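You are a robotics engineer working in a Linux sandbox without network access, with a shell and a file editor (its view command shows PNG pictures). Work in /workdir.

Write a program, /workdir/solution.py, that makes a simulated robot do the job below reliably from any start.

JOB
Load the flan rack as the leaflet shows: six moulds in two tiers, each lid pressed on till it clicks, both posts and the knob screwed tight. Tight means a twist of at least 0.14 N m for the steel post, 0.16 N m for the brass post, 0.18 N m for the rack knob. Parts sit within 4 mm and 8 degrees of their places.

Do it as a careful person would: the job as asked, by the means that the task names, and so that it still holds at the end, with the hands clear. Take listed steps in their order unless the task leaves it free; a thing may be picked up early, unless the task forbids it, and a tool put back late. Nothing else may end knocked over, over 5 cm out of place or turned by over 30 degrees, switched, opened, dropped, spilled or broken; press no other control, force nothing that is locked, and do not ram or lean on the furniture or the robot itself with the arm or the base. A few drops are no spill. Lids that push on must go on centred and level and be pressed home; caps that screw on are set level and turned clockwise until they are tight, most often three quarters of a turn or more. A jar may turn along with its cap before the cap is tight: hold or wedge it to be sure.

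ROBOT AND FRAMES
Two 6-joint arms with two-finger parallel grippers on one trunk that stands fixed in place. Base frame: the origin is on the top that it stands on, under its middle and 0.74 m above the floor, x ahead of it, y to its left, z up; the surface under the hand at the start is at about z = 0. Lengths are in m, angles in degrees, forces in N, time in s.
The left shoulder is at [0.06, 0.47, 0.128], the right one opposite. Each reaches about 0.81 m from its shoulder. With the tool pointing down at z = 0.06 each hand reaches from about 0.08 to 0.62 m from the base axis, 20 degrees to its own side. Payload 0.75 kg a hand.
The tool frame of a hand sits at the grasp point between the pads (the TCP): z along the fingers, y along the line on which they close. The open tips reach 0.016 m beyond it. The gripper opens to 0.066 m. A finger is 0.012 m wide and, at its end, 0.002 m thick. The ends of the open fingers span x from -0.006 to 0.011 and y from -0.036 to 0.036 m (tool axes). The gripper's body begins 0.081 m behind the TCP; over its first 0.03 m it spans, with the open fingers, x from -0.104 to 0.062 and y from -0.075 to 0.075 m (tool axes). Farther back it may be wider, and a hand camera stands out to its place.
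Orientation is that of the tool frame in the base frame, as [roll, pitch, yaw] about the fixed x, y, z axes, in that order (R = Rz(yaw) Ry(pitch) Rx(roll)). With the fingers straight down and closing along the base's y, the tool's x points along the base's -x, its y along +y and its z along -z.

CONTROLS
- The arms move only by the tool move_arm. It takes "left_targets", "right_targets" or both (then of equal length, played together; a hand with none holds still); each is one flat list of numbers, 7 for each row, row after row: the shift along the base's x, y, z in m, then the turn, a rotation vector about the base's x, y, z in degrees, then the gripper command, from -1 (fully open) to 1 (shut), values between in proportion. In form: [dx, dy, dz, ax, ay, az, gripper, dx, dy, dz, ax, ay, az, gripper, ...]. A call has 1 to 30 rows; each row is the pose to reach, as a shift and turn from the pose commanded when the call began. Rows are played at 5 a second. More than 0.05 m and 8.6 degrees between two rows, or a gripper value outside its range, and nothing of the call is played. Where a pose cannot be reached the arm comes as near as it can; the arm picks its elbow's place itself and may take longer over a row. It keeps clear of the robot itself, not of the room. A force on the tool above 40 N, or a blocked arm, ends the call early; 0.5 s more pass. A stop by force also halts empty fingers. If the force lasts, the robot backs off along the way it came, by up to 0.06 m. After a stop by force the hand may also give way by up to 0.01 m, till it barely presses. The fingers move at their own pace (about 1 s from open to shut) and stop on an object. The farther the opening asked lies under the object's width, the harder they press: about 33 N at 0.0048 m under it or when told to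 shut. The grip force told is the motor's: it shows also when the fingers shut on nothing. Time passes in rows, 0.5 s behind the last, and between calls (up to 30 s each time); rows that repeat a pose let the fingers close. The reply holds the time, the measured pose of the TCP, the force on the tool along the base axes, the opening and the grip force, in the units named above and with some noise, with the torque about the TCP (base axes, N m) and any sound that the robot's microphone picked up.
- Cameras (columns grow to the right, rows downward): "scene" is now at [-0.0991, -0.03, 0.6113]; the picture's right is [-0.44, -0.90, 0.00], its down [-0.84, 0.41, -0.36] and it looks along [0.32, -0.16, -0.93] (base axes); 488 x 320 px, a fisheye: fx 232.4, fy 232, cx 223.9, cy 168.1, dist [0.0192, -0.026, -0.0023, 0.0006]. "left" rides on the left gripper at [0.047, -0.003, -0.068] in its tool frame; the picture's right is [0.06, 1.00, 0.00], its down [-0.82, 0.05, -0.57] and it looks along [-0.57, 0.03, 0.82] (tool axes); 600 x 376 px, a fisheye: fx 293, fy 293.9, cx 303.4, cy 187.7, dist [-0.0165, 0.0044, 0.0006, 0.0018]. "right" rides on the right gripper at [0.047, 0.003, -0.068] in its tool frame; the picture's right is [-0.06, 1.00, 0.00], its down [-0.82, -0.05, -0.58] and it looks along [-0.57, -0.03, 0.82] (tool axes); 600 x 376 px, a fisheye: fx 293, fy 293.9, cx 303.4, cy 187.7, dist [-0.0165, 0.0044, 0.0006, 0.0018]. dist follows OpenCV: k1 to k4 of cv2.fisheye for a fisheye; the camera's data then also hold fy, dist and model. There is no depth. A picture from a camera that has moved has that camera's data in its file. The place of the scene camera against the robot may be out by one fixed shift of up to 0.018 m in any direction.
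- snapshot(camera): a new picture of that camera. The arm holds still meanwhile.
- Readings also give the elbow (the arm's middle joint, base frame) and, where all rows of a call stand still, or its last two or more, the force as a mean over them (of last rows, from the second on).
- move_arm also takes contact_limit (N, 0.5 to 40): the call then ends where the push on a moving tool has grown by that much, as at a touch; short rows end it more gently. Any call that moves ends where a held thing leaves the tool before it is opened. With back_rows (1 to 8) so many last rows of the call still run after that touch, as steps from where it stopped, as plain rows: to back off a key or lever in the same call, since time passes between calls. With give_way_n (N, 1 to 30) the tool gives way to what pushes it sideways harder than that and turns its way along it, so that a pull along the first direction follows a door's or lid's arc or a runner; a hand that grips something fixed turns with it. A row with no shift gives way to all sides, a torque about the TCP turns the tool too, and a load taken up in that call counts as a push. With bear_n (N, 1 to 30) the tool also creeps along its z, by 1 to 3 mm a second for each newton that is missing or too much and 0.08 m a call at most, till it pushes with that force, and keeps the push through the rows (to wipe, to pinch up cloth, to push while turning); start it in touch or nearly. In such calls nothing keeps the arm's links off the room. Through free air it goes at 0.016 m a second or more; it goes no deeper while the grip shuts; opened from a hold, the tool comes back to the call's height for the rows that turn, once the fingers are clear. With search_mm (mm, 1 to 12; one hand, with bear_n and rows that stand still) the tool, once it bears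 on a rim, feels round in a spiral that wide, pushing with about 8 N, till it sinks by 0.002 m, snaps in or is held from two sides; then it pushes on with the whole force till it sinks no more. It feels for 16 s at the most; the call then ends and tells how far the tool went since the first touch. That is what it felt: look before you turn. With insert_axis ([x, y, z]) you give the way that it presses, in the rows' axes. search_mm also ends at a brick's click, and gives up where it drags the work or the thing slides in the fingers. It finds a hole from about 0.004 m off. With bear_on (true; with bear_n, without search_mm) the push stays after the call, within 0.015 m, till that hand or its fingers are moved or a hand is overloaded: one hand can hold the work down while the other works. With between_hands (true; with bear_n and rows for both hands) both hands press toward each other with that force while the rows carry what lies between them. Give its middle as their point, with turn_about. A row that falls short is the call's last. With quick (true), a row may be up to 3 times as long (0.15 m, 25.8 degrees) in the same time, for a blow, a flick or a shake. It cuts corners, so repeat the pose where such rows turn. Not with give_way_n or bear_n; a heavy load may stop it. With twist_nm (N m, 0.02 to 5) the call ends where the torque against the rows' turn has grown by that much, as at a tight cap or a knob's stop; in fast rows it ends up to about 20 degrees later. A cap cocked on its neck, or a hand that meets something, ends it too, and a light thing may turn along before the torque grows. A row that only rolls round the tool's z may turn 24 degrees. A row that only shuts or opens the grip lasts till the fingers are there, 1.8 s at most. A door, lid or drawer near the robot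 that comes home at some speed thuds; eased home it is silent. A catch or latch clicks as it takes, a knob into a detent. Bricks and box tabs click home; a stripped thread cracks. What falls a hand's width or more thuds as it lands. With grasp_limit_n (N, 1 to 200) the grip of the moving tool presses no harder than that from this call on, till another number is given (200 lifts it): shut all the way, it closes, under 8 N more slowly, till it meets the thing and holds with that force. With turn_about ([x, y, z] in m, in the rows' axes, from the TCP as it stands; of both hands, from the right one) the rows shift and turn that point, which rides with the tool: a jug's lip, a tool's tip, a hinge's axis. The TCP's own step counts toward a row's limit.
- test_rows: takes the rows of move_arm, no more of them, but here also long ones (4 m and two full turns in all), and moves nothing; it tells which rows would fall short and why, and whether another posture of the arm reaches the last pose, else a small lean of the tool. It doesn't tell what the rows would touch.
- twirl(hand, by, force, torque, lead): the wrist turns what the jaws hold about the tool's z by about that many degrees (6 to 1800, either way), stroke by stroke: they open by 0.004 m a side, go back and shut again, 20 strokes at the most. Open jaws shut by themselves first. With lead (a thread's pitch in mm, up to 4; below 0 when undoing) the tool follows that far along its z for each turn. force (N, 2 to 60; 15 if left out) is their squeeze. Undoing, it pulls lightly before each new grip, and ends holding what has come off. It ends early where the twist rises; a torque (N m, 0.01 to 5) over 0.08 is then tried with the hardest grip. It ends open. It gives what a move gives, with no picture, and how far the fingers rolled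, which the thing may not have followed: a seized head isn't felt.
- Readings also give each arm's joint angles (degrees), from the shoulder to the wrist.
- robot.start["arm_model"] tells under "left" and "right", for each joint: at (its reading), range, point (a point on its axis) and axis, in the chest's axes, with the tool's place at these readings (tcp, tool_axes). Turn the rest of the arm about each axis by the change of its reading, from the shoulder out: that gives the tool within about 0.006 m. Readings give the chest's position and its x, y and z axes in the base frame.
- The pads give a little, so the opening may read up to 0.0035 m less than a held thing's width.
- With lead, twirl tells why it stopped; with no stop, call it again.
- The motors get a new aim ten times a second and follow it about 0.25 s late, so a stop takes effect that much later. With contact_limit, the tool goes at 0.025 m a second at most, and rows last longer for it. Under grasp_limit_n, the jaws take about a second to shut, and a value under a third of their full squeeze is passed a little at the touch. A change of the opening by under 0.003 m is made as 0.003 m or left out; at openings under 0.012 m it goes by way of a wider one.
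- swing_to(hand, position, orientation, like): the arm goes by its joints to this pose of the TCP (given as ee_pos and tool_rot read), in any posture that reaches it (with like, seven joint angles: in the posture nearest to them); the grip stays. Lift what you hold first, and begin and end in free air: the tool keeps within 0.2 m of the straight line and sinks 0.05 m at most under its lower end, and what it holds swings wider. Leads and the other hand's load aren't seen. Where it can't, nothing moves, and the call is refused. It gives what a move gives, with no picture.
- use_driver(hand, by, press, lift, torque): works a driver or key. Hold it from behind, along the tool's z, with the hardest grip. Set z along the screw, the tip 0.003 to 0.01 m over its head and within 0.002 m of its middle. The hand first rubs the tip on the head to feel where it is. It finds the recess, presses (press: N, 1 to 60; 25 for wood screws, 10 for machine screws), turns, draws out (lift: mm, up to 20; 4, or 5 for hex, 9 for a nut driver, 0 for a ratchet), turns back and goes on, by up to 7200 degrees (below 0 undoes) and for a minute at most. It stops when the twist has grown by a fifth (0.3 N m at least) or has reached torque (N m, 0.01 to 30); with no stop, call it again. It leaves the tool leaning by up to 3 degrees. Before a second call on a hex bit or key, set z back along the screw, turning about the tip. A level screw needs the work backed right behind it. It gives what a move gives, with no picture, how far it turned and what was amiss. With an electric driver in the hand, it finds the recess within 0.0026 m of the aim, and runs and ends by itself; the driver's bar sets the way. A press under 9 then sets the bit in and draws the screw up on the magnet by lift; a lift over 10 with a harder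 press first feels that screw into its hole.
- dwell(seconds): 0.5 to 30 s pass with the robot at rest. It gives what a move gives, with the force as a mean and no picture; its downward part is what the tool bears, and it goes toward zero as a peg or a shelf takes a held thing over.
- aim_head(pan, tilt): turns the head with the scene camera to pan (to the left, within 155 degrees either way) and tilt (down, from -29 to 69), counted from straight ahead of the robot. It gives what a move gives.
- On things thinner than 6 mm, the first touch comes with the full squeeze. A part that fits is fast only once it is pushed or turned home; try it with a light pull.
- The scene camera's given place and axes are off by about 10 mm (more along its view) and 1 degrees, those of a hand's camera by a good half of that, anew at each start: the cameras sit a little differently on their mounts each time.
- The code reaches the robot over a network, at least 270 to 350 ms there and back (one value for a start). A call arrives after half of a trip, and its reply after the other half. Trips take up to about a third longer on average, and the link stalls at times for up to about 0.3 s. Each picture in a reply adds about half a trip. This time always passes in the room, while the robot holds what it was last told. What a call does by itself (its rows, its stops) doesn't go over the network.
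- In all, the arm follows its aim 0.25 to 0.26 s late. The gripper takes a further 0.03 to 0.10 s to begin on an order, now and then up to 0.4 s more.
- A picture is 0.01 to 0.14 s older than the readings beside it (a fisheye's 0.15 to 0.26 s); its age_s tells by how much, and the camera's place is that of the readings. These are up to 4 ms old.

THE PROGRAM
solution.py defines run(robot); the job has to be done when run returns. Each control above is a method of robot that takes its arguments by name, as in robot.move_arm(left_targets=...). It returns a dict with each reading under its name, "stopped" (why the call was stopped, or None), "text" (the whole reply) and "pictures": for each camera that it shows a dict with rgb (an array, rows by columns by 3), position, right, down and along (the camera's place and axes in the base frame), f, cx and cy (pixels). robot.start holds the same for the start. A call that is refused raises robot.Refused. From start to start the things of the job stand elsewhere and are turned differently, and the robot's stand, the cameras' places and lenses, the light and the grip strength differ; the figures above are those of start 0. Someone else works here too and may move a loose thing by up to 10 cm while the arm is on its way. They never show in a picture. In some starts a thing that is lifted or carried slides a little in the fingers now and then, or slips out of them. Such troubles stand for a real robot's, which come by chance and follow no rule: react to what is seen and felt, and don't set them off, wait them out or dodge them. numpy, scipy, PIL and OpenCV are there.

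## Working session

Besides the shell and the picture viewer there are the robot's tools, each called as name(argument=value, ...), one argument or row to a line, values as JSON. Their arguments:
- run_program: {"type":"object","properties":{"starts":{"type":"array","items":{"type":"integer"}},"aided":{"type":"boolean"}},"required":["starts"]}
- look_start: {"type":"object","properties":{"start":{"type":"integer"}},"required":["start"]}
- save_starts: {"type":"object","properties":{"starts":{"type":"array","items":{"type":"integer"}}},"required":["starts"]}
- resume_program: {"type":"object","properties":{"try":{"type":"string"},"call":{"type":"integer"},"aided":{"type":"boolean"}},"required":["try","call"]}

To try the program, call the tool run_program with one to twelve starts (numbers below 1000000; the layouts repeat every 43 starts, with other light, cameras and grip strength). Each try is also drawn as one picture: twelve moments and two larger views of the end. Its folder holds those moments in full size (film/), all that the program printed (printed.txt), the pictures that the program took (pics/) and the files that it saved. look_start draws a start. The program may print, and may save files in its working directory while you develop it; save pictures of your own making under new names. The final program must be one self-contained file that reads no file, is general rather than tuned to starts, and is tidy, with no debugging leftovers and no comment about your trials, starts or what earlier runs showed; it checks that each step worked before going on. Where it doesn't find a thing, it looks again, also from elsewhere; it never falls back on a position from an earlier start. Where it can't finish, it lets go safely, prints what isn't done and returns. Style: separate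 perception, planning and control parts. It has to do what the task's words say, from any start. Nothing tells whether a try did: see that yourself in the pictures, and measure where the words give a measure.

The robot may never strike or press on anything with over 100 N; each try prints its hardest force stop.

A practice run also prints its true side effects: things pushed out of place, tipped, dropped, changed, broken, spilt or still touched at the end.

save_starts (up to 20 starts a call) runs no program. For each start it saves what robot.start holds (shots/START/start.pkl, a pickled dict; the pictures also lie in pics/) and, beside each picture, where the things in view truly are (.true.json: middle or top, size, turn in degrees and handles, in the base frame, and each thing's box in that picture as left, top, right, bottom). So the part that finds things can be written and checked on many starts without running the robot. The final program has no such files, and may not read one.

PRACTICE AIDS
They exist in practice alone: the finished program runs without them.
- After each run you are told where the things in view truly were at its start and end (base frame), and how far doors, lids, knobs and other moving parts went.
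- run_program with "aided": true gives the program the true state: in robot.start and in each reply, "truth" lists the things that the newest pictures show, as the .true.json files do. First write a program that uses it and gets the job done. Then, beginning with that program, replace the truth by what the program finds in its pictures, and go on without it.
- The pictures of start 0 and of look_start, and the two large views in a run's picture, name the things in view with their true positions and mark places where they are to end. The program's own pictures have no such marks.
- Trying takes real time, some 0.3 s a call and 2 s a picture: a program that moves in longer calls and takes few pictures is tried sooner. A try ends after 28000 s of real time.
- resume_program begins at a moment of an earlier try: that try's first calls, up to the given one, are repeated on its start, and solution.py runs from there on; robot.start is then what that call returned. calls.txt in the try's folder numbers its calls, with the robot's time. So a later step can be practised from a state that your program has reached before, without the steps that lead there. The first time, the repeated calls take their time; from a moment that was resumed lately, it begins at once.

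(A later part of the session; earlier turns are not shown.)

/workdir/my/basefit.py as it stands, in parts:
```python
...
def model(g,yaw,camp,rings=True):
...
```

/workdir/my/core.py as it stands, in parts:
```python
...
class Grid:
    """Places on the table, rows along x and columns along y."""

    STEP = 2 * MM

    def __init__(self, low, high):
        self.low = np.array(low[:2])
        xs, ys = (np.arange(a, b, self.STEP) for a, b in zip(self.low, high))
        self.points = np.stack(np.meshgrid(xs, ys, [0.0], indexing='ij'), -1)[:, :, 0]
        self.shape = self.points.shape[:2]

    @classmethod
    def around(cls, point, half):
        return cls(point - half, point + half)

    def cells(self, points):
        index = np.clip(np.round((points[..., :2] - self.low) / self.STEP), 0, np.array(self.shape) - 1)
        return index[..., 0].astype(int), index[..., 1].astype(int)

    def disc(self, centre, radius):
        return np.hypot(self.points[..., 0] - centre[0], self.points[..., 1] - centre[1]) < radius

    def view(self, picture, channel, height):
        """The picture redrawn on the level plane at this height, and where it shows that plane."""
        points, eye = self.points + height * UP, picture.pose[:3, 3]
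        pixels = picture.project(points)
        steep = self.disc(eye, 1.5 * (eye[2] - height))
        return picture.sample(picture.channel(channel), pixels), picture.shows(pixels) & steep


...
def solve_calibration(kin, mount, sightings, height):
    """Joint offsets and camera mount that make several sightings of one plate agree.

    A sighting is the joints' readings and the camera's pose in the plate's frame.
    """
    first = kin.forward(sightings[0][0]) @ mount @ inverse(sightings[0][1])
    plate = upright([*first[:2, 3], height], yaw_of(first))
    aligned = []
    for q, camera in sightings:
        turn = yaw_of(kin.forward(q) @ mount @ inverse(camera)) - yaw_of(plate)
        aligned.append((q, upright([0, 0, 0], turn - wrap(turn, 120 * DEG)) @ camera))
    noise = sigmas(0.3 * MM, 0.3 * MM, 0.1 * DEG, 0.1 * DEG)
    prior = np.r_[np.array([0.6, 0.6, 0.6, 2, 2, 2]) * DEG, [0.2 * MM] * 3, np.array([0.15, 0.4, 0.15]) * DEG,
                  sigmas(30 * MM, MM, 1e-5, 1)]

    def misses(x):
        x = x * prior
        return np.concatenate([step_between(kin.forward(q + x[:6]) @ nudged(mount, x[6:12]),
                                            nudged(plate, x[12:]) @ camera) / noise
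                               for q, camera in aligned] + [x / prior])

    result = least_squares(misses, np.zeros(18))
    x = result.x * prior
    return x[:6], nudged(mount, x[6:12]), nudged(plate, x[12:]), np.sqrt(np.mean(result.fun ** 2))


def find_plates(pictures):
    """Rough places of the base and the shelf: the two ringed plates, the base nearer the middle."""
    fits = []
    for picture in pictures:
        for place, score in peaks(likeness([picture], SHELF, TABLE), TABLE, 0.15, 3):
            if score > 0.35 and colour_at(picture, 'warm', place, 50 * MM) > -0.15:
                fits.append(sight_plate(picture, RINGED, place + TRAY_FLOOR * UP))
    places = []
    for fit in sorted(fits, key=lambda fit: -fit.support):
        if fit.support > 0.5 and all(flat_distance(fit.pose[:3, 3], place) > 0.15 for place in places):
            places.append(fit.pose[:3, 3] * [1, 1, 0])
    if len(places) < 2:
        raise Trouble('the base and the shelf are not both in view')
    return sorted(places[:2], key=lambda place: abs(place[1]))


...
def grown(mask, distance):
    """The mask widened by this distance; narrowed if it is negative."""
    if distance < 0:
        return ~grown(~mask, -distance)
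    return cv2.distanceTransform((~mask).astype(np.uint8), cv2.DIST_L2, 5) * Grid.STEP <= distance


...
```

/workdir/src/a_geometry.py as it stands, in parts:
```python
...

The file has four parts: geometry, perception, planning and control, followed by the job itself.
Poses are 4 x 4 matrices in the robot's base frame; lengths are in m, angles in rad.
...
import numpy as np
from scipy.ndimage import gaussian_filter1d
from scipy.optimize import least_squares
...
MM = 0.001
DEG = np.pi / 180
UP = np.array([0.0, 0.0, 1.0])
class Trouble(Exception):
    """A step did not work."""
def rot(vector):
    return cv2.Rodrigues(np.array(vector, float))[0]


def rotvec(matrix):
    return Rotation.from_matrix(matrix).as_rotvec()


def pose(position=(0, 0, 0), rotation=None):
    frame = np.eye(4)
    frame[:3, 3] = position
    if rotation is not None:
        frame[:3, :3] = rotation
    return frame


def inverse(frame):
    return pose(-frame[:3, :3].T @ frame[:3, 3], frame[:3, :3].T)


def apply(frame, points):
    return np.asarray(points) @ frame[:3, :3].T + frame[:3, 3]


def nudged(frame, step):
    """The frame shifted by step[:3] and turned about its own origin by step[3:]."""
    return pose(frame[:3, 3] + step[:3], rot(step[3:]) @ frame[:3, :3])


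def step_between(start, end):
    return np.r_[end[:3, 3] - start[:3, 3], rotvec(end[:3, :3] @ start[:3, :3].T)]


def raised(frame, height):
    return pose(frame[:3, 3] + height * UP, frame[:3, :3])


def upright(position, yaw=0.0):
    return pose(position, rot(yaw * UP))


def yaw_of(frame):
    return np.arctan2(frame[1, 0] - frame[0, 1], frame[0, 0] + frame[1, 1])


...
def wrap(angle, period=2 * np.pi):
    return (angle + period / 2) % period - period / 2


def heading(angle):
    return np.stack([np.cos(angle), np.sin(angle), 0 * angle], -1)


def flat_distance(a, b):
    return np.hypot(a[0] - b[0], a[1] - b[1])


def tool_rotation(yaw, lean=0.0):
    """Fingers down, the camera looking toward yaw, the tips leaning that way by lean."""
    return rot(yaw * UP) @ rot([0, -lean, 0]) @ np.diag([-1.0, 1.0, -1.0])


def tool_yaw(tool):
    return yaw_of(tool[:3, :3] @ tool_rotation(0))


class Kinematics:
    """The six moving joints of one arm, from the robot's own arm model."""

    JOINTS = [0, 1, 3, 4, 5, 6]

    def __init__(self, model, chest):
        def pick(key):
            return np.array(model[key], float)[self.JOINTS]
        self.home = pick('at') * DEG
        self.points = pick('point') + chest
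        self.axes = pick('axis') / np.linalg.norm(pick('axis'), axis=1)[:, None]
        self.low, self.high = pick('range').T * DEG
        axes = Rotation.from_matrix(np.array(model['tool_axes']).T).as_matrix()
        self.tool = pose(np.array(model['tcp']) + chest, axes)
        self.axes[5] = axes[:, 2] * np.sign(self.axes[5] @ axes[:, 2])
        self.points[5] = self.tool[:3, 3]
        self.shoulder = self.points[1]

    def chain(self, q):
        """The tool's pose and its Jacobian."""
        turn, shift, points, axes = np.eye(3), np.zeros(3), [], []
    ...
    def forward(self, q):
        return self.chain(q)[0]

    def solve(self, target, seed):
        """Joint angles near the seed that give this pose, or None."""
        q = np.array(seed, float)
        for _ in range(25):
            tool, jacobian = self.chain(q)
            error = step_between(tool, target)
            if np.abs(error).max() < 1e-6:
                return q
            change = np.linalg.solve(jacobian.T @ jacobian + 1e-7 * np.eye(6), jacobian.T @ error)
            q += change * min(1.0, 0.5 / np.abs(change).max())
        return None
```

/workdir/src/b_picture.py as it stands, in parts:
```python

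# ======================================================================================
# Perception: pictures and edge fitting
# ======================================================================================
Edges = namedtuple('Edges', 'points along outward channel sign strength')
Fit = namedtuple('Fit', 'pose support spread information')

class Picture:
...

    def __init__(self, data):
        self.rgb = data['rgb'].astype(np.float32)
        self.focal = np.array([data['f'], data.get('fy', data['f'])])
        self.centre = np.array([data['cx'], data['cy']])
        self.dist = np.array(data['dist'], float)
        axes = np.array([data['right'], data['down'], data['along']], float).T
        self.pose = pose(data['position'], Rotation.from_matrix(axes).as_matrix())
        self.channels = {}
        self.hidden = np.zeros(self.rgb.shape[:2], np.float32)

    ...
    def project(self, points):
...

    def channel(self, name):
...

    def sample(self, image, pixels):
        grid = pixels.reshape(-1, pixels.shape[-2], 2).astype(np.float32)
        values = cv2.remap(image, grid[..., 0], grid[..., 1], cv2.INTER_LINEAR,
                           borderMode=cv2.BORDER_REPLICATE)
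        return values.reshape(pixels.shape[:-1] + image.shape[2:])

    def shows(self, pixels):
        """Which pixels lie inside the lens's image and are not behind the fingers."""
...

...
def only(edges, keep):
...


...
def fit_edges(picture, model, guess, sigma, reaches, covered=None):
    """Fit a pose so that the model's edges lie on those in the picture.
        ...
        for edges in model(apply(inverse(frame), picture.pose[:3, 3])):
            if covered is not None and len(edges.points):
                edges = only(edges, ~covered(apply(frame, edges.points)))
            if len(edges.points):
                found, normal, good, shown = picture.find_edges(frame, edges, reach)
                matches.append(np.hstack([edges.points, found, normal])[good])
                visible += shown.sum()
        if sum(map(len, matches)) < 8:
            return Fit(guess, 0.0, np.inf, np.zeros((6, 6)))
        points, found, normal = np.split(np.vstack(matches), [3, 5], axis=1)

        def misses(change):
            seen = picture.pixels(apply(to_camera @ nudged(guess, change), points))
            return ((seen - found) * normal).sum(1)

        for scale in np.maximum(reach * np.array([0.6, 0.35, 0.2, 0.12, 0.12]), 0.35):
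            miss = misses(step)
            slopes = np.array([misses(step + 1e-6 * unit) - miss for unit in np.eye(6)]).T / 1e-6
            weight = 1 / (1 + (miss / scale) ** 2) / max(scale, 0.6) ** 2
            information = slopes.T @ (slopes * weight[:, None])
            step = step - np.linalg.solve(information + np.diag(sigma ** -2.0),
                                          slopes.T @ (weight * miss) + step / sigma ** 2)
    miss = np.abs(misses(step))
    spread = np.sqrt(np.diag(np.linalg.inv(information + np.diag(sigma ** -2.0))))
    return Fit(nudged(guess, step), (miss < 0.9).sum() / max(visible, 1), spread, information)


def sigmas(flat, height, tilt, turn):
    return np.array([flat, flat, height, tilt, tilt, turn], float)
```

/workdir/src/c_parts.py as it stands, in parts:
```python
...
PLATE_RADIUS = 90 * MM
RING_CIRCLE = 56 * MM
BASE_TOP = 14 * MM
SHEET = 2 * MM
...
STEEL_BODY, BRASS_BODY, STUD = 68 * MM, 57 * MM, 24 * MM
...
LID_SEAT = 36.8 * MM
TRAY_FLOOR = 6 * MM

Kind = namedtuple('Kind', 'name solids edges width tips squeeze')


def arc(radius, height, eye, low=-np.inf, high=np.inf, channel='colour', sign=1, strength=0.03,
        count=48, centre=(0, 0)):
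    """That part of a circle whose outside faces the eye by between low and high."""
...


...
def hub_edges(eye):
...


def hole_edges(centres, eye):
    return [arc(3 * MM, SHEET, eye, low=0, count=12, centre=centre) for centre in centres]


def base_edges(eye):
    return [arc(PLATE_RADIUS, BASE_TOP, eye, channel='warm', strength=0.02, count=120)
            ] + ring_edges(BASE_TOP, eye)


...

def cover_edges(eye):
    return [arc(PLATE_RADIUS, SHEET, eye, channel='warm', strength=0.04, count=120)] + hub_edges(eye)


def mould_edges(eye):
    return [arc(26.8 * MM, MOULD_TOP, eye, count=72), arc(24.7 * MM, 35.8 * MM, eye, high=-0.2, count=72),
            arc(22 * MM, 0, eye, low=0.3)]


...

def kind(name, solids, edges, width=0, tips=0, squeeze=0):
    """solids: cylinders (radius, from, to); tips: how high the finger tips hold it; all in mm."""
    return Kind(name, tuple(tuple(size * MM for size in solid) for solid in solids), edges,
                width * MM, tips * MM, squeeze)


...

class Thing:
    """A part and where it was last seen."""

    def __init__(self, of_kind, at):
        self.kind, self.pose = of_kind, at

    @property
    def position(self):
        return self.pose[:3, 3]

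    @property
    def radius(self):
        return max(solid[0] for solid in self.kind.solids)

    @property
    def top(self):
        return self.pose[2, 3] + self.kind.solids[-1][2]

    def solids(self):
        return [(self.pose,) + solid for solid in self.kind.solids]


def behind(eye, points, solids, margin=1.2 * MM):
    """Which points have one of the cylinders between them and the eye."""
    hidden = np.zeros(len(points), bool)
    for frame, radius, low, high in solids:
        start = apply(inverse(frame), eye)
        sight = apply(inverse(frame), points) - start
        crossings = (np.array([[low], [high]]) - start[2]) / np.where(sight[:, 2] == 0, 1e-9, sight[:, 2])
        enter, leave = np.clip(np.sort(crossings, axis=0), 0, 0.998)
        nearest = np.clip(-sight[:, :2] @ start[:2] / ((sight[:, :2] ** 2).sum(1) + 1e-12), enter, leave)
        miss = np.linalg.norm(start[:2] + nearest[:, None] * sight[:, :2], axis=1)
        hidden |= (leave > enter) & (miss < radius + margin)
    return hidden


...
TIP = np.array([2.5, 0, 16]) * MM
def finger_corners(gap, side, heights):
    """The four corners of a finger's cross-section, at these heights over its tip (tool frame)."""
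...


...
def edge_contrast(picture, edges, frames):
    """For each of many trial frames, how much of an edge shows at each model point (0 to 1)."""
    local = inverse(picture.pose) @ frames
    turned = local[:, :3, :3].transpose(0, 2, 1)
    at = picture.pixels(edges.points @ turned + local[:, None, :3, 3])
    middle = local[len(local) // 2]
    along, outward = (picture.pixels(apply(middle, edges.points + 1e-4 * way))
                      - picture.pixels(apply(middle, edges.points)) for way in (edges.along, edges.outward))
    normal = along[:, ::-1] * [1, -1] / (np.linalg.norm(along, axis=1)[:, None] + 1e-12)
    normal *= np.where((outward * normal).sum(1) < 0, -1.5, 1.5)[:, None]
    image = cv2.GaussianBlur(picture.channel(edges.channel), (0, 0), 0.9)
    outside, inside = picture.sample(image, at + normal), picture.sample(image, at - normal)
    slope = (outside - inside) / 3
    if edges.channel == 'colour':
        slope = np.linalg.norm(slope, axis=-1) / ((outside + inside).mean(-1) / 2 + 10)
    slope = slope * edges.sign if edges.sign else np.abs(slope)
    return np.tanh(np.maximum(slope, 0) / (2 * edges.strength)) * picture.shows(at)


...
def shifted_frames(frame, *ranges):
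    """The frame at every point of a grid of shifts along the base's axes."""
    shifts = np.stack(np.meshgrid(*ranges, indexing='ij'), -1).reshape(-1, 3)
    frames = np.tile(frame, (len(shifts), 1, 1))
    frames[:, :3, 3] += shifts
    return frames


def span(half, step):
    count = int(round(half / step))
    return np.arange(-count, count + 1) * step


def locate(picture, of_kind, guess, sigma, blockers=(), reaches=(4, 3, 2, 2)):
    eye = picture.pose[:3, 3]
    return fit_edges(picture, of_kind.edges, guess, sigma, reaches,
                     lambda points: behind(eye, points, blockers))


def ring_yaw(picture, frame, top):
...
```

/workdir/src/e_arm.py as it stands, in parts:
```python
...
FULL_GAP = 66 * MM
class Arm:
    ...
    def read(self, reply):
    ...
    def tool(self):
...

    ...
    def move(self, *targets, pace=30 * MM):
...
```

```bash
cd /workdir && python - <<'EOF'
s=open('src/a_geometry.py').read()
s=s.replace('''The file has four parts: geometry, perception, planning and control, followed by the job itself.''','''The file has five parts: geometry, perception, planning, control and the job itself.''')
s=s.replace('''def tool_rotation(''','''def span(half, step):
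    count = int(round(half / step))
    return np.arange(-count, count + 1) * step


def turned(frame, yaw):
    """The frame turned about its own z."""
    return frame @ upright((0, 0, 0), yaw)


def tool_rotation(''')
s=s.replace('''        self.shoulder = self.points[1]
''','''        self.shoulder = self.points[1]
        self.wrist = np.r_[apply(inverse(self.tool), self.points[4]), 1]
        self.longest = self.stretch(self.forward(np.r_[self.home[:2], self.STRAIGHTEST, self.home[3:]]))
''')
s=s.replace('''    JOINTS = [0, 1, 3, 4, 5, 6]
''','''    JOINTS = [0, 1, 3, 4, 5, 6]
    STRAIGHTEST = 14 * DEG
''')
s=s.replace('''    def solve(self, target, seed):''','''    def stretch(self, tools):
        """How far from the shoulder the wrist is at these tool poses."""
        return np.linalg.norm((tools @ self.wrist)[..., :3] - self.shoulder, axis=-1)

    def azimuth(self, point):
        return np.arctan2(point[1] - self.shoulder[1], point[0] - self.shoulder[0])

    def roll(self, tool):
        """How far the camera looks away from the direction in which the arm reaches."""
        return wrap(tool_yaw(tool) - self.azimuth(tool @ self.wrist))

    def solve(self, target, seed):''')
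open('src/a_geometry.py','w').write(s)

s=open('src/b_picture.py').read()
s=s.replace("Fit = namedtuple('Fit', 'pose support spread information')","Fit = namedtuple('Fit', 'pose support matches spread')")
s=s.replace('''    def __init__(self, data):
''','''    def __init__(self, data, camera=None, joints=None, gap=None):
        self.camera, self.joints, self.gap = camera, joints, gap
''')
s=s.replace("return Fit(guess, 0.0, np.inf, np.zeros((6, 6)))","return Fit(guess, 0.0, 0, sigma)")
s=s.replace('''    miss = np.abs(misses(step))
    spread = np.sqrt(np.diag(np.linalg.inv(information + np.diag(sigma ** -2.0))))
    return Fit(nudged(guess, step), (miss < 0.9).sum() / max(visible, 1), spread, information)
''','''    close = (np.abs(misses(step)) < 0.9).sum()
    spread = np.sqrt(np.diag(np.linalg.inv(information + np.diag(sigma ** -2.0))))
    return Fit(nudged(guess, step), close / max(visible, 1), close, spread)
''')
s=s.replace('''    def sample(self, image, pixels):''','''    def softened(self, name):
        if (name, 'soft') not in self.channels:
            self.channels[name, 'soft'] = cv2.GaussianBlur(self.channel(name), (0, 0), 1.1)
        return self.channels[name, 'soft']

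    def sample(self, image, pixels):''')
s=s.replace("def sigmas(flat, height, tilt, turn):","def sigmas(flat, height, tilt, turn=1e-6):")
open('src/b_picture.py','w').write(s)

s=open('src/c_parts.py').read()
s=s.replace("RING_CIRCLE = 56 * MM","RING_CIRCLE, HOLE_CIRCLE = 56 * MM, 70 * MM")
s=s.replace("Kind = namedtuple('Kind', 'name solids edges width tips squeeze')\n\n\n","\n")
a=s.index("def hole_edges"); b=s.index("def base_edges")
s=s[:a]+s[b:]
a=s.index("def cover_edges"); b=s.index("def mould_edges")
s=s[:a]+'''def hubbed_edges(eye):
    return [arc(PLATE_RADIUS, SHEET, eye, count=120)] + hub_edges(eye)


def cover_edges(eye):
    holes = [arc(4.2 * MM, SHEET, eye, low=0, channel='warm', sign=-1, strength=0.04, count=12, centre=centre)
             for centre in HOLE_CIRCLE * heading(np.arange(12) * 30 * DEG)]
    return [arc(PLATE_RADIUS, SHEET, eye, channel='warm', strength=0.04, count=120)] + hub_edges(eye) + holes


'''+s[b:]
a=s.index("def kind(name"); b=s.index("class Thing")
s=s[:a]+'''class Kind:
    """A sort of part. Sizes are given in mm and degrees.

    solids are its cylinders (radius, from, to) and period the turn after which it looks the same.
    It is gripped where it is width wide, with the finger tips at the height tips, with squeeze N
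    and the hand leaning by lean at most. entry is the height over its seat at which it first
    meets that; twist is the torque in N m at which it is tight, if it is screwed on.
    """

    def __init__(self, name, solids, edges, period=0, width=0, tips=0, squeeze=0, lean=0, entry=0, twist=0):
        self.name, self.edges, self.squeeze, self.twist = name, edges, squeeze, twist
        self.solids = [tuple(size * MM for size in solid) for solid in solids]
        self.width, self.tips, self.entry = width * MM, tips * MM, entry * MM
        self.period, self.lean = period * DEG, lean * DEG
        self.radius, self.height = max(solid[0] for solid in self.solids), self.solids[-1][2]
        self.opening = min(self.width + 18 * MM, FULL_GAP)


RINGED = Kind('ringed plate', [(90, 0, 2)], ringed_edges, period=120)
HUBBED = Kind('plate with a hub', [(90, 0, 2)], hubbed_edges)
BASE = Kind('base', [(90, 0, 14), (3, 14, 26)], base_edges, period=120)
SHELF = Kind('shelf', [(90, 0, 2), (11, 2, 14)], shelf_edges, period=120,
             width=22, tips=4, squeeze=30, lean=32, entry=24)
COVER = Kind('cover', [(90, 0, 2), (11, 2, 14)], cover_edges, period=30,
             width=22, tips=4, squeeze=30, lean=32, entry=24)
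MOULD = Kind('mould', [(24, 0, 20), (27, 20, 42)], mould_edges, width=51, tips=22, squeeze=15, lean=16, entry=7)
LID = Kind('lid', [(30, 0, 7), (8.7, 7, 21)], lid_edges, width=16, tips=9.5, squeeze=25, lean=16, entry=5)
STEEL = Kind('steel post', [(9.5, 0, 68), (3, 68, 92)], partial(post_edges, STEEL_BODY),
             width=19, tips=48, squeeze=30, lean=12, entry=12, twist=0.14)
BRASS = Kind('brass post', [(9.5, 0, 57), (3, 57, 81)], partial(post_edges, BRASS_BODY),
             width=19, tips=36, squeeze=30, lean=12, entry=10, twist=0.16)
KNOB = Kind('knob', [(11, 0, 19), (16.5, 19, 29)], knob_edges,
            width=32, tips=14, squeeze=20, lean=16, entry=10, twist=0.18)
STOCK = {COVER: 1, SHELF: 1, MOULD: 6, LID: 6, BRASS: 1, KNOB: 1, STEEL: 1}


'''+s[b:]
a=s.index("    @property\n    def radius"); b=s.index("    def solids(self)")
s=s[:a]+s[b:]
s=s.replace("TRAY_FLOOR = 6 * MM\n","TRAY_FLOOR = 6 * MM\nFULL_GAP = 66 * MM\nTRUNK_RADIUS = 50 * MM\n")
s=s.replace('''def behind(eye''','''class Rack:
    """The base and the parts that have been put on it, in their order."""

    def __init__(self, base):
        self.parts = [base]

    @property
    def base(self):
        return self.parts[0]

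    def move_to(self, base_pose):
        change = base_pose @ inverse(self.base.pose)
        for part in self.parts:
            part.pose = change @ part.pose

    def edges(self, eye):
        """The edges that show of the uppermost plate and what stands on it, in the base's frame."""
        tier = self.parts[max(k for k, part in enumerate(self.parts) if part.kind.period):]
        tier = [Thing(part.kind, inverse(self.base.pose) @ part.pose) for part in tier]
        groups = {}
        for part in tier:
            others = solids_of(other for other in tier[1:] if other is not part)
            for edges in part.kind.edges(apply(inverse(part.pose), eye)):
                points, turn = apply(part.pose, edges.points), part.pose[:3, :3].T
                rows = np.hstack([points, edges.along @ turn, edges.outward @ turn])
                groups.setdefault(edges[3:], []).append(rows[~behind(eye, points, others)])
        return [Edges(*np.split(np.vstack(rows), 3, axis=1), *look) for look, rows in groups.items()]


def solids_of(things):
    return [solid for thing in things for solid in thing.solids()]


def behind(eye''')
s=s[:s.index("# ======================================================================================\n# Perception: locating a part")].rstrip()+"\n"
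open('src/c_parts.py','w').write(s)
EOF
cat > src/d_search.py <<'EOF'


# ======================================================================================
# Perception: locating a part whose place is roughly known
# ======================================================================================
def edge_contrast(picture, edges, frames):
    """For each of many trial frames, how much of an edge shows at each model point (0 to 1)."""
    local = inverse(picture.pose) @ frames
    at = picture.pixels(edges.points @ local[:, :3, :3].transpose(0, 2, 1) + local[:, None, :3, 3])
    middle = local[len(local) // 2]
    along, outward = (picture.pixels(apply(middle, edges.points + 1e-4 * way))
                      - picture.pixels(apply(middle, edges.points)) for way in (edges.along, edges.outward))
    normal = along[:, ::-1] * [1, -1] / (np.linalg.norm(along, axis=1)[:, None] + 1e-12)
    normal *= np.where((outward * normal).sum(1) < 0, -1.5, 1.5)[:, None]
    image = picture.softened(edges.channel)
    outside, inside = picture.sample(image, at + normal), picture.sample(image, at - normal)
    slope = (outside - inside) / 3
    if edges.channel == 'colour':
        slope = np.linalg.norm(slope, axis=-1) / ((outside + inside).mean(-1) / 2 + 10)
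    slope = slope * edges.sign if edges.sign else np.abs(slope)
    return np.tanh(np.maximum(slope, 0) / (2 * edges.strength)) * picture.shows(at)


def best_frame(picture, model, frames, blockers=(), favour=1.0):
    """That one of the trial frames in which the model's edges show best."""
    middle, eye = frames[len(frames) // 2], picture.pose[:3, 3]
    score = np.zeros(len(frames))
    for edges in model(apply(inverse(middle), eye)):
        edges = only(edges, ~behind(eye, apply(middle, edges.points), blockers))
        if len(edges.points):
            score += edge_contrast(picture, edges, frames).sum(1)
    return frames[(score * favour).argmax()]


def shifted_frames(frame, *ranges):
    """The frame at every point of a grid of shifts along the base's axes."""
    shifts = np.stack(np.meshgrid(*ranges, indexing='ij'), -1).reshape(-1, 3)
    frames = np.tile(frame, (len(shifts), 1, 1))
    frames[:, :3, 3] += shifts
    return frames


def locate(picture, model, guess, sigma, blockers=(), reaches=(4, 3, 2, 2)):
    eye = picture.pose[:3, 3]
    return fit_edges(picture, model, guess, sigma, reaches, lambda points: behind(eye, points, blockers))


def with_pattern(picture, kind, frame):
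    """The plate's frame, turned so that its rings or holes lie on those in the picture."""
    yaws, top = span(kind.period / 2, DEG), kind.solids[0][2]
    pattern = heading(yaws[:, None] + np.arange(0, 2 * np.pi - 1e-6, kind.period))[:, :, None]
    around = heading(np.arange(40) * 9 * DEG)

    def circle(channel, centres, radius):
        pixels = picture.project(apply(frame, centres + radius * MM * around))
        return np.where(picture.shows(pixels), picture.sample(picture.channel(channel), pixels), np.nan)

    if kind is COVER:
        hole, sheet = (circle('warm', HOLE_CIRCLE * pattern + top * UP, radius) for radius in (2, 8))
        contrast = np.clip(hole - sheet, -0.5, 0.5)
    else:
        inside, wall, outside = (circle('shade', RING_CIRCLE * pattern + (top + 3.4 * MM) * UP, radius)
                                 for radius in (18, 24.2, 31))
        contrast = np.clip(np.minimum(inside, outside) - wall, -0.2, 0.2)
    return turned(frame, yaws[np.nansum(contrast, axis=(1, 2)).argmax()])


def sight(picture, kind, guess, blockers=(), tilt=0.4 * DEG):
    """Locate a part that stands within a few millimetres of the guess."""
    flat = span(6 * MM, MM)
    guess = best_frame(picture, kind.edges, shifted_frames(guess, flat, flat, span(4.5 * MM, 1.5 * MM)), blockers)
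    if kind.period:
        return locate(picture, kind.edges, with_pattern(picture, kind, guess),
                      sigmas(3 * MM, 2 * MM, tilt, 3 * DEG), blockers)
    return locate(picture, kind.edges, guess, sigmas(3 * MM, 2 * MM, tilt), blockers)


def sight_held(picture, kind, tool, hold):
    """Locate a part in the fingers, where it may have slid, tipped or turned."""
    slips = np.array(list(product(span(9 * MM, MM), span(9 * MM, MM), span(21 * DEG, 3 * DEG))))
    pads = TIP - [0, 0, 6 * MM]
    changes = np.tile(np.eye(4), (len(slips), 1, 1))
    changes[:, :3, :3] = Rotation.from_rotvec(slips[:, 2:] * [0, 1, 0]).as_matrix()
    changes[:, :3, 3] = pads - changes[:, :3, :3] @ pads + slips[:, [0, 0, 1]] * [1, 0, 1]
    favour = 1 - 0.08 * np.linalg.norm(slips / slips.max(0), axis=1)
    guess = best_frame(picture, (HUBBED if kind.period else kind).edges, tool @ changes @ hold, favour=favour)
    if kind.period:
        return locate(picture, kind.edges, with_pattern(picture, kind, guess), sigmas(3 * MM, 3 * MM, 3 * DEG, 3 * DEG))
    return locate(picture, kind.edges, guess, sigmas(2 * MM, 2 * MM, 2 * DEG))


def sight_rack(picture, rack, blockers=(), within=6 * MM):
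    """Locate the base by all that shows of the rack."""
    flat = span(within, max(within / 50, 1.2 * MM))
    guess = upright(rack.base.position * [1, 1, 0], yaw_of(rack.base.pose))
    guess = best_frame(picture, rack.edges, shifted_frames(guess, flat, flat, [0]), blockers)
    return locate(picture, rack.edges, guess, sigmas(4 * MM, 3 * MM, 0.5 * DEG, 3 * DEG), blockers, (8, 4, 3, 2, 2))


# ======================================================================================
# Perception: searching the table
# ======================================================================================
class Grid:
    """Places on the table, rows along x and columns along y."""

    STEP = 2 * MM

    def __init__(self, low, high):
        xs, ys = (np.arange(a, b, self.STEP) for a, b in zip(low[:2], high))
        self.points = np.stack(np.meshgrid(xs, ys, [0.0], indexing='ij'), -1)[:, :, 0]
        self.shape = self.points.shape[:2]

    def distances(self, centre):
        return np.hypot(self.points[..., 0] - centre[0], self.points[..., 1] - centre[1])

    def view(self, picture, channel, height):
        """The picture redrawn on the level plane at this height, and where it shows that plane."""
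        pixels, eye = picture.project(self.points + height * UP), picture.pose[:3, 3]
        steep = self.distances(eye) < 1.7 * (eye[2] - height)
        return picture.sample(picture.channel(channel), pixels), picture.shows(pixels) & steep


TABLE = Grid((-0.1, -0.7), (0.72, 0.7))

# From above, each part shows discs (heights, radii in mm) that differ from what lies around them.
Look = namedtuple('Look', 'channel contrast heights inside outside')
LOOKS = {
    RINGED: Look('yellow', -0.15, [5], 80, 100),
    BASE: Look('yellow', -0.15, [14], 80, 100),
    SHELF: Look('yellow', -0.15, [2], 80, 100),
    COVER: Look('warm', -0.6, [2], 80, 100),
    MOULD: Look('yellow', 0.3, [41], 20, 32),
    LID: Look('red', 0.6, [5], 24, 36),
    KNOB: Look('shade', -0.6, [22], 8, 26),
    STEEL: Look('yellow', -0.12, [69], 4, 16),
    BRASS: Look('yellow', 0.25, [12, 32, 52], 3, 17),
}


def likeness(pictures, kind, grid, level=TRAY_FLOOR / 2):
    """For each place, how much it looks as if such a part stood there (up to 1)."""
    look = LOOKS[kind]
    total, weight = np.zeros((2,) + grid.shape, np.float32)
    pad = int(look.outside * MM / grid.STEP) + 2

    def shifted(image, radius, angle):
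        row, column = pad + np.round(radius * MM / grid.STEP * heading(angle)[:2]).astype(int)
        return image[row:row + grid.shape[0], column:column + grid.shape[1]]

    for picture, height in product(pictures, look.heights):
        values, seen = grid.view(picture, look.channel, level + height * MM)
        values, seen = (np.pad(image, pad) for image in (cv2.GaussianBlur(values, (0, 0), 1.1) / look.contrast, seen))
        for angle in np.arange(8) * np.pi / 8:
            places = [(radius, angle + half) for half in (0, np.pi) for radius in (look.inside, look.outside)]
            a, beside_a, b, beside_b = (shifted(values, *place) for place in places)
            shown = np.all([shifted(seen, *place) for place in places], axis=0)
            total += shown * np.tanh(np.minimum(a - beside_a, b - beside_b))
            weight += shown
    return total / (weight + 2 * len(look.heights))


def peaks(score, grid, spacing, count, least):
    """The best places on a score map, at least spacing apart."""
    score, found = score.copy(), []
    while len(found) < count and score.max() > least:
        found.append(grid.points[np.unravel_index(score.argmax(), grid.shape)])
        score[grid.distances(found[-1]) < spacing] = least
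    return found


def likeliest_place(picture, kind, near, within):
    """The place near the given one that looks most like such a part, or None."""
    half = within + LOOKS[kind].outside * MM
    grid = Grid(near - half, near + half)
    places = peaks(likeness([picture], kind, grid, near[2]) * (grid.distances(near) < within), grid, 0, 1, 0.15)
    return places[0] + near[2] * UP if places else None


def sight_plate(picture, kind, near, yaw=0.0):
    """Locate a plate from a rough place, with a camera whose tilt may be off."""
    def rim(eye):
        return kind.edges(eye)[:1]

    place = likeliest_place(picture, kind, near, 0.07)
    guess = upright(near if place is None else place, yaw)
    guess = best_frame(picture, rim, shifted_frames(guess, *[span(12 * MM, 2 * MM)] * 3))
    guess = locate(picture, rim, guess, sigmas(10 * MM, 10 * MM, 4 * DEG), reaches=(8, 6, 4, 3)).pose
    return locate(picture, kind.edges, with_pattern(picture, kind, guess),
                  sigmas(10 * MM, 10 * MM, 4 * DEG, 4 * DEG), reaches=(6, 4, 3, 2, 2))


def best_sighting(pictures, place, sighting):
    """The best fit that sighting(picture) gives in those pictures that show most around the place."""
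    around = place + 70 * MM * heading(np.arange(24) * 15 * DEG)
    pictures = sorted(pictures, key=lambda picture: flat_distance(picture.pose[:3, 3], place)
                      - picture.shows(picture.project(around)).mean())
    return max(map(sighting, pictures[:3]), key=lambda fit: fit.support * fit.matches)


def find_plates(pictures):
    """Rough places of the base and the shelf: the two ringed plates, the base nearer the middle."""
    fits, around = [], 50 * MM * heading(np.arange(12) * 30 * DEG)
    for picture in pictures:
        for place in peaks(likeness([picture], RINGED, TABLE), TABLE, 0.15, 3, 0.35):
            is_blue = np.median(picture.sample(picture.channel('warm'), picture.project(place + around))) < -0.15
            if not is_blue:
                fits.append(sight_plate(picture, RINGED, place + TRAY_FLOOR * UP))
    places = []
    for fit in sorted(fits, key=lambda fit: -fit.support):
        if fit.support > 0.5 and all(flat_distance(fit.pose[:3, 3], place) > 0.15 for place in places):
            places.append(fit.pose[:3, 3] * [1, 1, 0])
    if len(places) < 2:
        raise Trouble('the base and the shelf are not both in view')
    return sorted(places[:2], key=lambda place: abs(place[1]))


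def hide_things(pictures, things):
    around = heading(np.arange(24) * 15 * DEG)
    for picture, (frame, radius, low, high) in product(pictures, solids_of(things)):
        rims = np.vstack([(radius + 3 * MM) * around + height * UP for height in (low, high)])
        hull = cv2.convexHull(picture.project(apply(frame, rims)).round().astype(np.int32))
        cv2.fillConvexPoly(picture.hidden, hull, 1)


def depth_in(mask):
    return cv2.distanceTransform(mask.astype(np.uint8), cv2.DIST_L2, 5) * Grid.STEP


def grown(mask, distance):
    """The mask widened by this distance; narrowed if it is negative."""
    return depth_in(~mask) <= distance if distance > 0 else depth_in(mask) > -distance


class Ground:
    """What covers the table: bare wood, trays, or something foreign that has to be kept clear of."""

    def __init__(self, pictures, things):
        seen_by, floor_by, tray_by = np.zeros((3,) + TABLE.shape)
        for camera in {picture.camera for picture in pictures}:
            views = [(*TABLE.view(picture, 'yellow', 3 * MM), TABLE.view(picture, 'red', 3 * MM)[0])
                     for picture in pictures if picture.camera == camera]
            colours = np.vstack([np.c_[yellow[seen], red[seen]] for yellow, seen, red in views])
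            wood = np.median(colours[(colours[:, 0] > 0.38) & (colours[:, 1] > 0.14)], axis=0)
            for yellow, seen, red in views:
                floor = seen & (cv2.blur(yellow, (3, 3)) > wood[0] - 0.2)
                seen_by += seen
                floor_by += floor
                tray_by += floor & (cv2.blur(red, (3, 3)) < wood[1] - 0.17)
        floor = floor_by > 0.4 * seen_by
        tray = floor & (tray_by > 0.5 * floor_by)
        covered = [TABLE.distances(thing.position) < thing.kind.radius + 10 * MM for thing in things]
        labels = cv2.connectedComponents(grown(np.any([floor] + covered, axis=0), -6 * MM).astype(np.uint8))[1]
        self.table = grown(grown(labels == 1 + np.bincount(labels.ravel())[1:].argmax(), 31 * MM), -25 * MM)
        self.tray = grown(grown(tray, -4 * MM), 4 * MM) & self.table
        self.wood = floor & self.table & ~tray
        self.foreign = grown(grown((seen_by > 0) & ~self.table, -10 * MM), 10 * MM)

    def level(self, place, radius):
        """The height of what a part stands on, judged by what lies around it."""
        around = np.abs(TABLE.distances(place) - radius - 15 * MM) < 5 * MM
        return TRAY_FLOOR if self.tray[around].sum() > self.wood[around].sum() else 0.0


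def take_stock(pictures, known):
    """Find the ground and the loose parts, other than those that are known."""
    hide_things(pictures, known)
    free = TABLE.distances((0, 0)) > TRUNK_RADIUS + 20 * MM
    found, ground = [], None
    for kind, count in STOCK.items():
        if kind.twist and ground is None:
            ground = Ground(pictures, known + found)
            free &= grown(ground.table, -8 * MM)
        count -= sum(thing.kind is kind for thing in known)
        places = peaks(likeness(pictures, kind, TABLE) * free, TABLE, 1.8 * kind.radius, count, 0.35) if count else []
        things = [Thing(kind, upright(place + TRAY_FLOOR / 2 * UP)) for place in places]
        for thing in things if kind.period else ():
            fit = best_sighting(pictures, thing.position, partial(sight_plate, kind=kind, near=thing.position))
            thing.pose = turned(thing.pose, yaw_of(fit.pose))
        hide_things(pictures, things)
        found += things
    for thing in found:
        thing.pose[2, 3] = ground.level(thing.position, thing.kind.radius)
    return ground, found


# ======================================================================================
# Perception: the errors in the arms' readings
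# ======================================================================================
def solve_calibration(kin, mount, sightings, height):
    """Joint offsets and camera mount that make several sightings of one plate agree.

    A sighting is the joints' readings and the camera's pose in the plate's frame. Also gives
    the plate's pose and the misfit, which is about 1 if all agree.
    """
    first = kin.forward(sightings[0][0]) @ mount @ inverse(sightings[0][1])
    plate = upright([*first[:2, 3], height], yaw_of(first))
    aligned = []
    for q, camera in sightings:
        turn = yaw_of(kin.forward(q) @ mount @ inverse(camera)) - yaw_of(plate)
        aligned.append((q, upright((0, 0, 0), turn - wrap(turn, BASE.period)) @ camera))
    noise = sigmas(0.3 * MM, 0.3 * MM, 0.1 * DEG, 0.1 * DEG)
    prior = np.r_[np.array([0.6, 0.6, 0.6, 2, 2, 2]) * DEG, [0.2 * MM] * 3, np.array([0.15, 0.4, 0.15]) * DEG,
                  sigmas(30 * MM, MM, 1e-5, 1)]

    def misses(scaled):
        x = scaled * prior
        return np.concatenate([step_between(kin.forward(q + x[:6]) @ nudged(mount, x[6:12]),
                                            nudged(plate, x[12:]) @ camera) / noise
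                               for q, camera in aligned] + [scaled])

    result = least_squares(misses, np.zeros(18))
    x = result.x * prior
    return x[:6], nudged(mount, x[6:12]), nudged(plate, x[12:]), np.sqrt(np.mean(result.fun ** 2))


def shoulder_errors(shoulders, sightings):
    """The turn of each arm about its shoulder that brings their sightings of the base together."""
    slopes = np.array([[*np.cross(UP, seen[:3, 3] - shoulder)[:2], 1] for shoulder, seen in zip(shoulders, sightings)])
    miss = np.r_[(sightings[1] - sightings[0])[:2, 3], wrap(yaw_of(sightings[1]) - yaw_of(sightings[0]), BASE.period)]
    noise = np.array([2 * MM, 2 * MM, 0.6 * DEG])
    system = np.vstack([slopes.T * [1, -1] / noise[:, None], np.eye(2) / (1.5 * DEG)])
    return np.linalg.lstsq(system, np.r_[miss / noise, 0, 0], rcond=None)[0]
EOF
rm src/e_arm.py
cat > src/e_plan.py <<'EOF'


# ======================================================================================
# Planning
# ======================================================================================
# Obstacles are upright cylinders, one to a row: x, y, radius, top, and how much they count.
# A Move is the way in which one arm takes a thing to a target: grasp is the tool's pose in the
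# thing's frame, and turn is by how much the thing ends turned against the target's frame.
Move = namedtuple('Move', 'cost arm thing grasp turn')
COMFORT = 13 * MM
HOVER = 14 * MM
STAGING_COST = 45
TRUNK = np.array([[0, 0, TRUNK_RADIUS + 5 * MM, 1.0, 1]])


def part_obstacles(things):
    return np.array([[*frame[:2, 3], radius, frame[2, 3] + top, 1]
                     for frame, radius, _, top in solids_of(things)]).reshape(-1, 5)


def ground_obstacles(ground):
    """Foreign things are of unknown height: they are taken to rise steeply from their outline."""
    depth, places = depth_in(ground.foreign)[::8, ::8], TABLE.points[::8, ::8]
    keep = (depth > 6 * MM) & (depth < 0.16) & (flat_distance(places.T, (0, 0)).T > TRUNK_RADIUS + 40 * MM)
    rows = np.ones(keep.sum())
    return np.vstack([TRUNK, np.c_[places[keep][:, :2], 9 * MM * rows, np.maximum(1.75 * depth[keep], 0.11), 0.1 * rows]])


def hand_points(gap):
    """Points on the underside of the fingers, the gripper's body, its outrigger and its camera."""
    points = []
    for side in (1, -1):
        front, back, outer_back, outer_front = finger_corners(gap, side, np.arange(0, 97, 8) * MM)
        points += [front, back, *np.linspace(outer_back, outer_front, 4)]
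    for first, last, half, z in ((-40, 40, 75, -81), (-110, -50, 35, -95), (34, 64, 17, -62)):
        xs, ys = np.linspace(first, last, (last - first) // 14 + 2), np.linspace(-half, half, half // 7 + 2)
        points.append(np.array(list(product(xs, ys, [z]))) * MM)
    return np.vstack(points)


def load_points(kind, hold):
    return apply(hold, np.vstack([radius * heading(np.arange(0, 2 * np.pi, 12 * MM / max(radius, 15 * MM))) + low * UP
                                  for radius, low, _ in kind.solids]))


def spacings(tools, points, obstacles, margin):
    """For each pose, point and nearby obstacle: how far beside and how far above it the point is."""
    at = (points @ tools[:, :3, :3].transpose(0, 2, 1) + tools[:, None, :3, 3]).astype(np.float32)
    away = np.linalg.norm(tools[:, None, :2, 3] - obstacles[:, :2], axis=2).min(0) - obstacles[:, 2]
    near = obstacles[(away < 0.16) & (obstacles[:, 3] + margin > at[..., 2].min())].astype(np.float32)
    beside = np.hypot(at[..., 0, None] - near[:, 0], at[..., 1, None] - near[:, 1]) - near[:, 2]
    return beside, at[..., 2, None] - near[:, 3], near[:, 4]


def lift_needed(tools, points, obstacles, margin):
    beside, above, _ = spacings(tools, points, obstacles, margin + 5 * MM)
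    return np.where(beside < margin, margin + 5 * MM - above, 0).max((1, 2), initial=0)


def pose_costs(kin, tools, points, obstacles, rise):
    """How awkward it is to work at each pose: crowded, stretched or twisted; infinite if out of reach."""
    spare = kin.longest - np.maximum(kin.stretch(tools), kin.stretch(pose(rise * UP) @ tools))
    rolls = np.abs([kin.roll(tool) for tool in tools])
    wrists = (tools @ kin.wrist)[:, :2] - kin.shoulder[:2]
    nearest = np.clip(-wrists @ kin.shoulder[:2] / (wrists ** 2).sum(1), 0, 1)[:, None] * wrists + kin.shoulder[:2]
    usable = (spare > 2 * MM) & (rolls < 150 * DEG) & (np.linalg.norm(nearest, axis=1) > TRUNK_RADIUS + 50 * MM)
    costs = np.where(usable, 0.1 * (np.maximum(22 * MM - spare, 0) / MM) ** 2 + (rolls / (30 * DEG)) ** 2, np.inf)
    if usable.any():
        beside, above, weights = spacings(tools[usable], points, obstacles, COMFORT)
        costs[usable] += (np.maximum(COMFORT - np.maximum(beside, above).min(1), 0) / MM) ** 2 @ weights
    return costs


def grasp_of(kind, yaw, lean):
    """The tool's pose in the part's frame. What is to be screwed is taken on the wrist's axis."""
    rotation, tip = tool_rotation(yaw, lean), TIP * [not kind.twist, 1, 1]
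    return pose((kind.tips + 6 * MM * abs(np.sin(lean))) * UP - rotation @ tip, rotation)


def plan_move(arm, thing, target, obstacles, into_seat):
    """The least awkward way for this arm to take the thing to the target; None if there is none."""
    kind, yaws = thing.kind, np.arange(36) * 10 * DEG
    points, alike = hand_points(kind.opening), max(round(kind.period / (10 * DEG)), 1)
    clear = kind.height - kind.tips + 8 * MM
    rise = max(clear, kind.entry + 6 * MM) if into_seat else clear
    most = 0 if into_seat and kind.twist else kind.lean
    best = None
    for lean in sorted(span(most, 4 * DEG), key=abs):
        extra = abs(lean) / DEG * (3 if lean > 0 else 4)
        if lean < -16.1 * DEG or (best and extra >= best.cost):
            continue
        grasps = np.array([grasp_of(kind, yaw, lean) for yaw in yaws])
        take, put = (pose_costs(arm.kin, frame @ grasps, points, obstacles, height).reshape(-1, alike)
                     for frame, height in ((thing.pose, clear + 15 * MM), (target, rise)))
        costs = take.min(0) + put.min(0) + extra
        k = costs.argmin()
        if costs[k] < (best.cost if best else np.inf):
            taken, laid = take[:, k].argmin() * alike + k, put[:, k].argmin() * alike + k
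            best = Move(costs[k], arm, thing, grasps[taken], yaws[laid] - yaws[taken])
    return best


def cheapest(moves):
    return min(filter(None, moves), key=lambda move: move.cost, default=None)


def free_spots(ground, things, kind, shoulders, count=6):
    """Roomy places on the bare table, as near to all these shoulders as may be."""
    room = depth_in(ground.wood) + 20 * MM
    for x, y, radius, top, _ in np.vstack([TRUNK, part_obstacles(things)]):
        room = np.minimum(room, TABLE.distances((x, y)) - radius - min(top, 0.15) / 4)
    farthest = np.max([TABLE.distances(shoulder) for shoulder in shoulders], axis=0)
    usable = (depth_in(ground.wood) > kind.radius + 8 * MM) & (room > kind.radius + 5 * MM)
    return peaks(usable * (1 + np.minimum(room, 0.075) - np.maximum(farthest - 0.53, 0)), TABLE, 30 * MM, count, 0)


def viewpoint(kin, thing, tool, obstacles):
    """A pose from which the camera sees the thing well, turned like the given one if it can be."""
    kind, azimuth = thing.kind, kin.azimuth(thing.position)
    ahead = TIP + [-0.25 * kind.radius, 0, max(35 * MM, 1.25 * kind.radius)]
    for rotation in [tool[:3, :3]] + [tool_rotation(azimuth, lean * DEG) for lean in range(0, 50, 8)]:
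        view = pose(thing.position + kind.height * UP - rotation @ ahead, rotation)
        view = raised(view, lift_needed(view[None], hand_points(FULL_GAP), obstacles, 6 * MM)[0])
        if kin.stretch(view) < kin.longest - 3 * MM and abs(kin.roll(view)) < 160 * DEG:
            return view
    raise Trouble('there is no place from which to see the %s' % kind.name)


def between(kin, start, end, pace, bulge=0.0, split=1):
    """Poses one row apart from start to end, easing off at the end; split divides each row.

    The hand turns the way round that the wrist allows; bulge bends the way to the left.
    """
    turn = kin.roll(end) - kin.roll(start) + wrap(kin.azimuth(end @ kin.wrist) - kin.azimuth(start @ kin.wrist))
    shift = end[:3, 3] - start[:3, 3]
    rest = rotvec(rot(-turn * UP) @ end[:3, :3] @ start[:3, :3].T)
    side = np.cross(UP, shift) / (np.hypot(*shift[:2]) + 1e-9)
    count = int(np.ceil(max(np.hypot(np.linalg.norm(shift), np.pi * bulge) / pace,
                            np.hypot(turn, np.linalg.norm(rest)) / (6.5 * DEG), 1e-3)))
    parts = np.r_[np.arange(count), [count - 0.4, count - 0.1] if count > 1 else [], count] / count
    parts = np.interp(np.arange((len(parts) - 1) * split + 1) / split, np.arange(len(parts)), parts)
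    return np.array([pose(start[:3, 3] + part * shift + bulge * np.sin(np.pi * part) * side,
                          rot(part * turn * UP) @ rot(part * rest) @ start[:3, :3]) for part in parts])


def route(kin, start, goal, points, obstacles, pace=28 * MM):
    """Poses that lead up, over or round the obstacles as low as may be, and down to the goal."""
    bulges = (0, 0.05, -0.05, 0.1, -0.1, 0.15, -0.15) if flat_distance(start[:3, 3], goal[:3, 3]) > 0.06 else (0,)
    for margin in (15 * MM, 9 * MM, 4 * MM, MM):
        best, best_cost = None, np.inf
        for bulge in bulges:
            if 2 * abs(bulge) > best_cost:
                break
            fine = between(kin, start, goal, pace, bulge, split=3)
            lifts = lift_needed(fine, points, obstacles, margin)
            tools, rows = fine[::3], np.arange(len(fine[::3]))
            needs = tools[:, 2, 3] + maximum_filter1d(lifts, 5)[::3]
            heights = (needs - pace * np.abs(rows[:, None] - rows)).max(1)
            heights = np.minimum(np.maximum.accumulate(heights), np.maximum.accumulate(heights[::-1])[::-1])
            cost = 2 * abs(bulge) + 4 * (heights.max() - tools[:, 2, 3].max())
            tools[:, 2, 3] = heights
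            if cost < best_cost and kin.stretch(tools).max() < kin.longest:
                best, best_cost = tools, cost
        if best is not None:
            return [*between(kin, start, best[0], pace)[1:], *best[1:], *between(kin, best[-1], goal, pace)[1:]]
    raise Trouble('there is no way past the things on the table')


def overview_poses(kin, variant):
    """Poses from which a hand's camera sees its half of the table; each variant has others."""
    side = np.sign(kin.shoulder[1])
    shift, yaw = [((0, 0), 0), ((0.02, -0.03), -20), ((-0.01, 0.03), 20)][variant % 3]
    return [pose([x + shift[0], side * (y + shift[1]), 0.25], tool_rotation(side * yaw * DEG, lean * DEG))
            for x, y, lean in ((0.11, 0.31, -12), (0.21, 0.33, 0), (0.33, 0.33, 0), (0.42, 0.32, 8),
                               (0.37, 0.14, 12), (0.27, 0.13, 0), (0.17, 0.15, -8))]


def calibration_poses(kin, place):
    rotations = [tool_rotation(kin.azimuth(place) + yaw * DEG, lean * DEG)
                 for yaw, lean in ((0, 8), (70, 0), (0, -10), (-70, 0), (0, 20))]
    return [pose(place + BASE_TOP * UP - rotation @ [-25 * MM, 0, 0.13], rotation) for rotation in rotations]


def park_pose(kin):
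    return pose([0.22, 0.37 * np.sign(kin.shoulder[1]), 0.24], tool_rotation(0))
EOF
sed -i 's/^from scipy.ndimage import gaussian_filter1d/from scipy.ndimage import gaussian_filter1d, maximum_filter1d/' src/a_geometry.py
```

```text
(no output)
```

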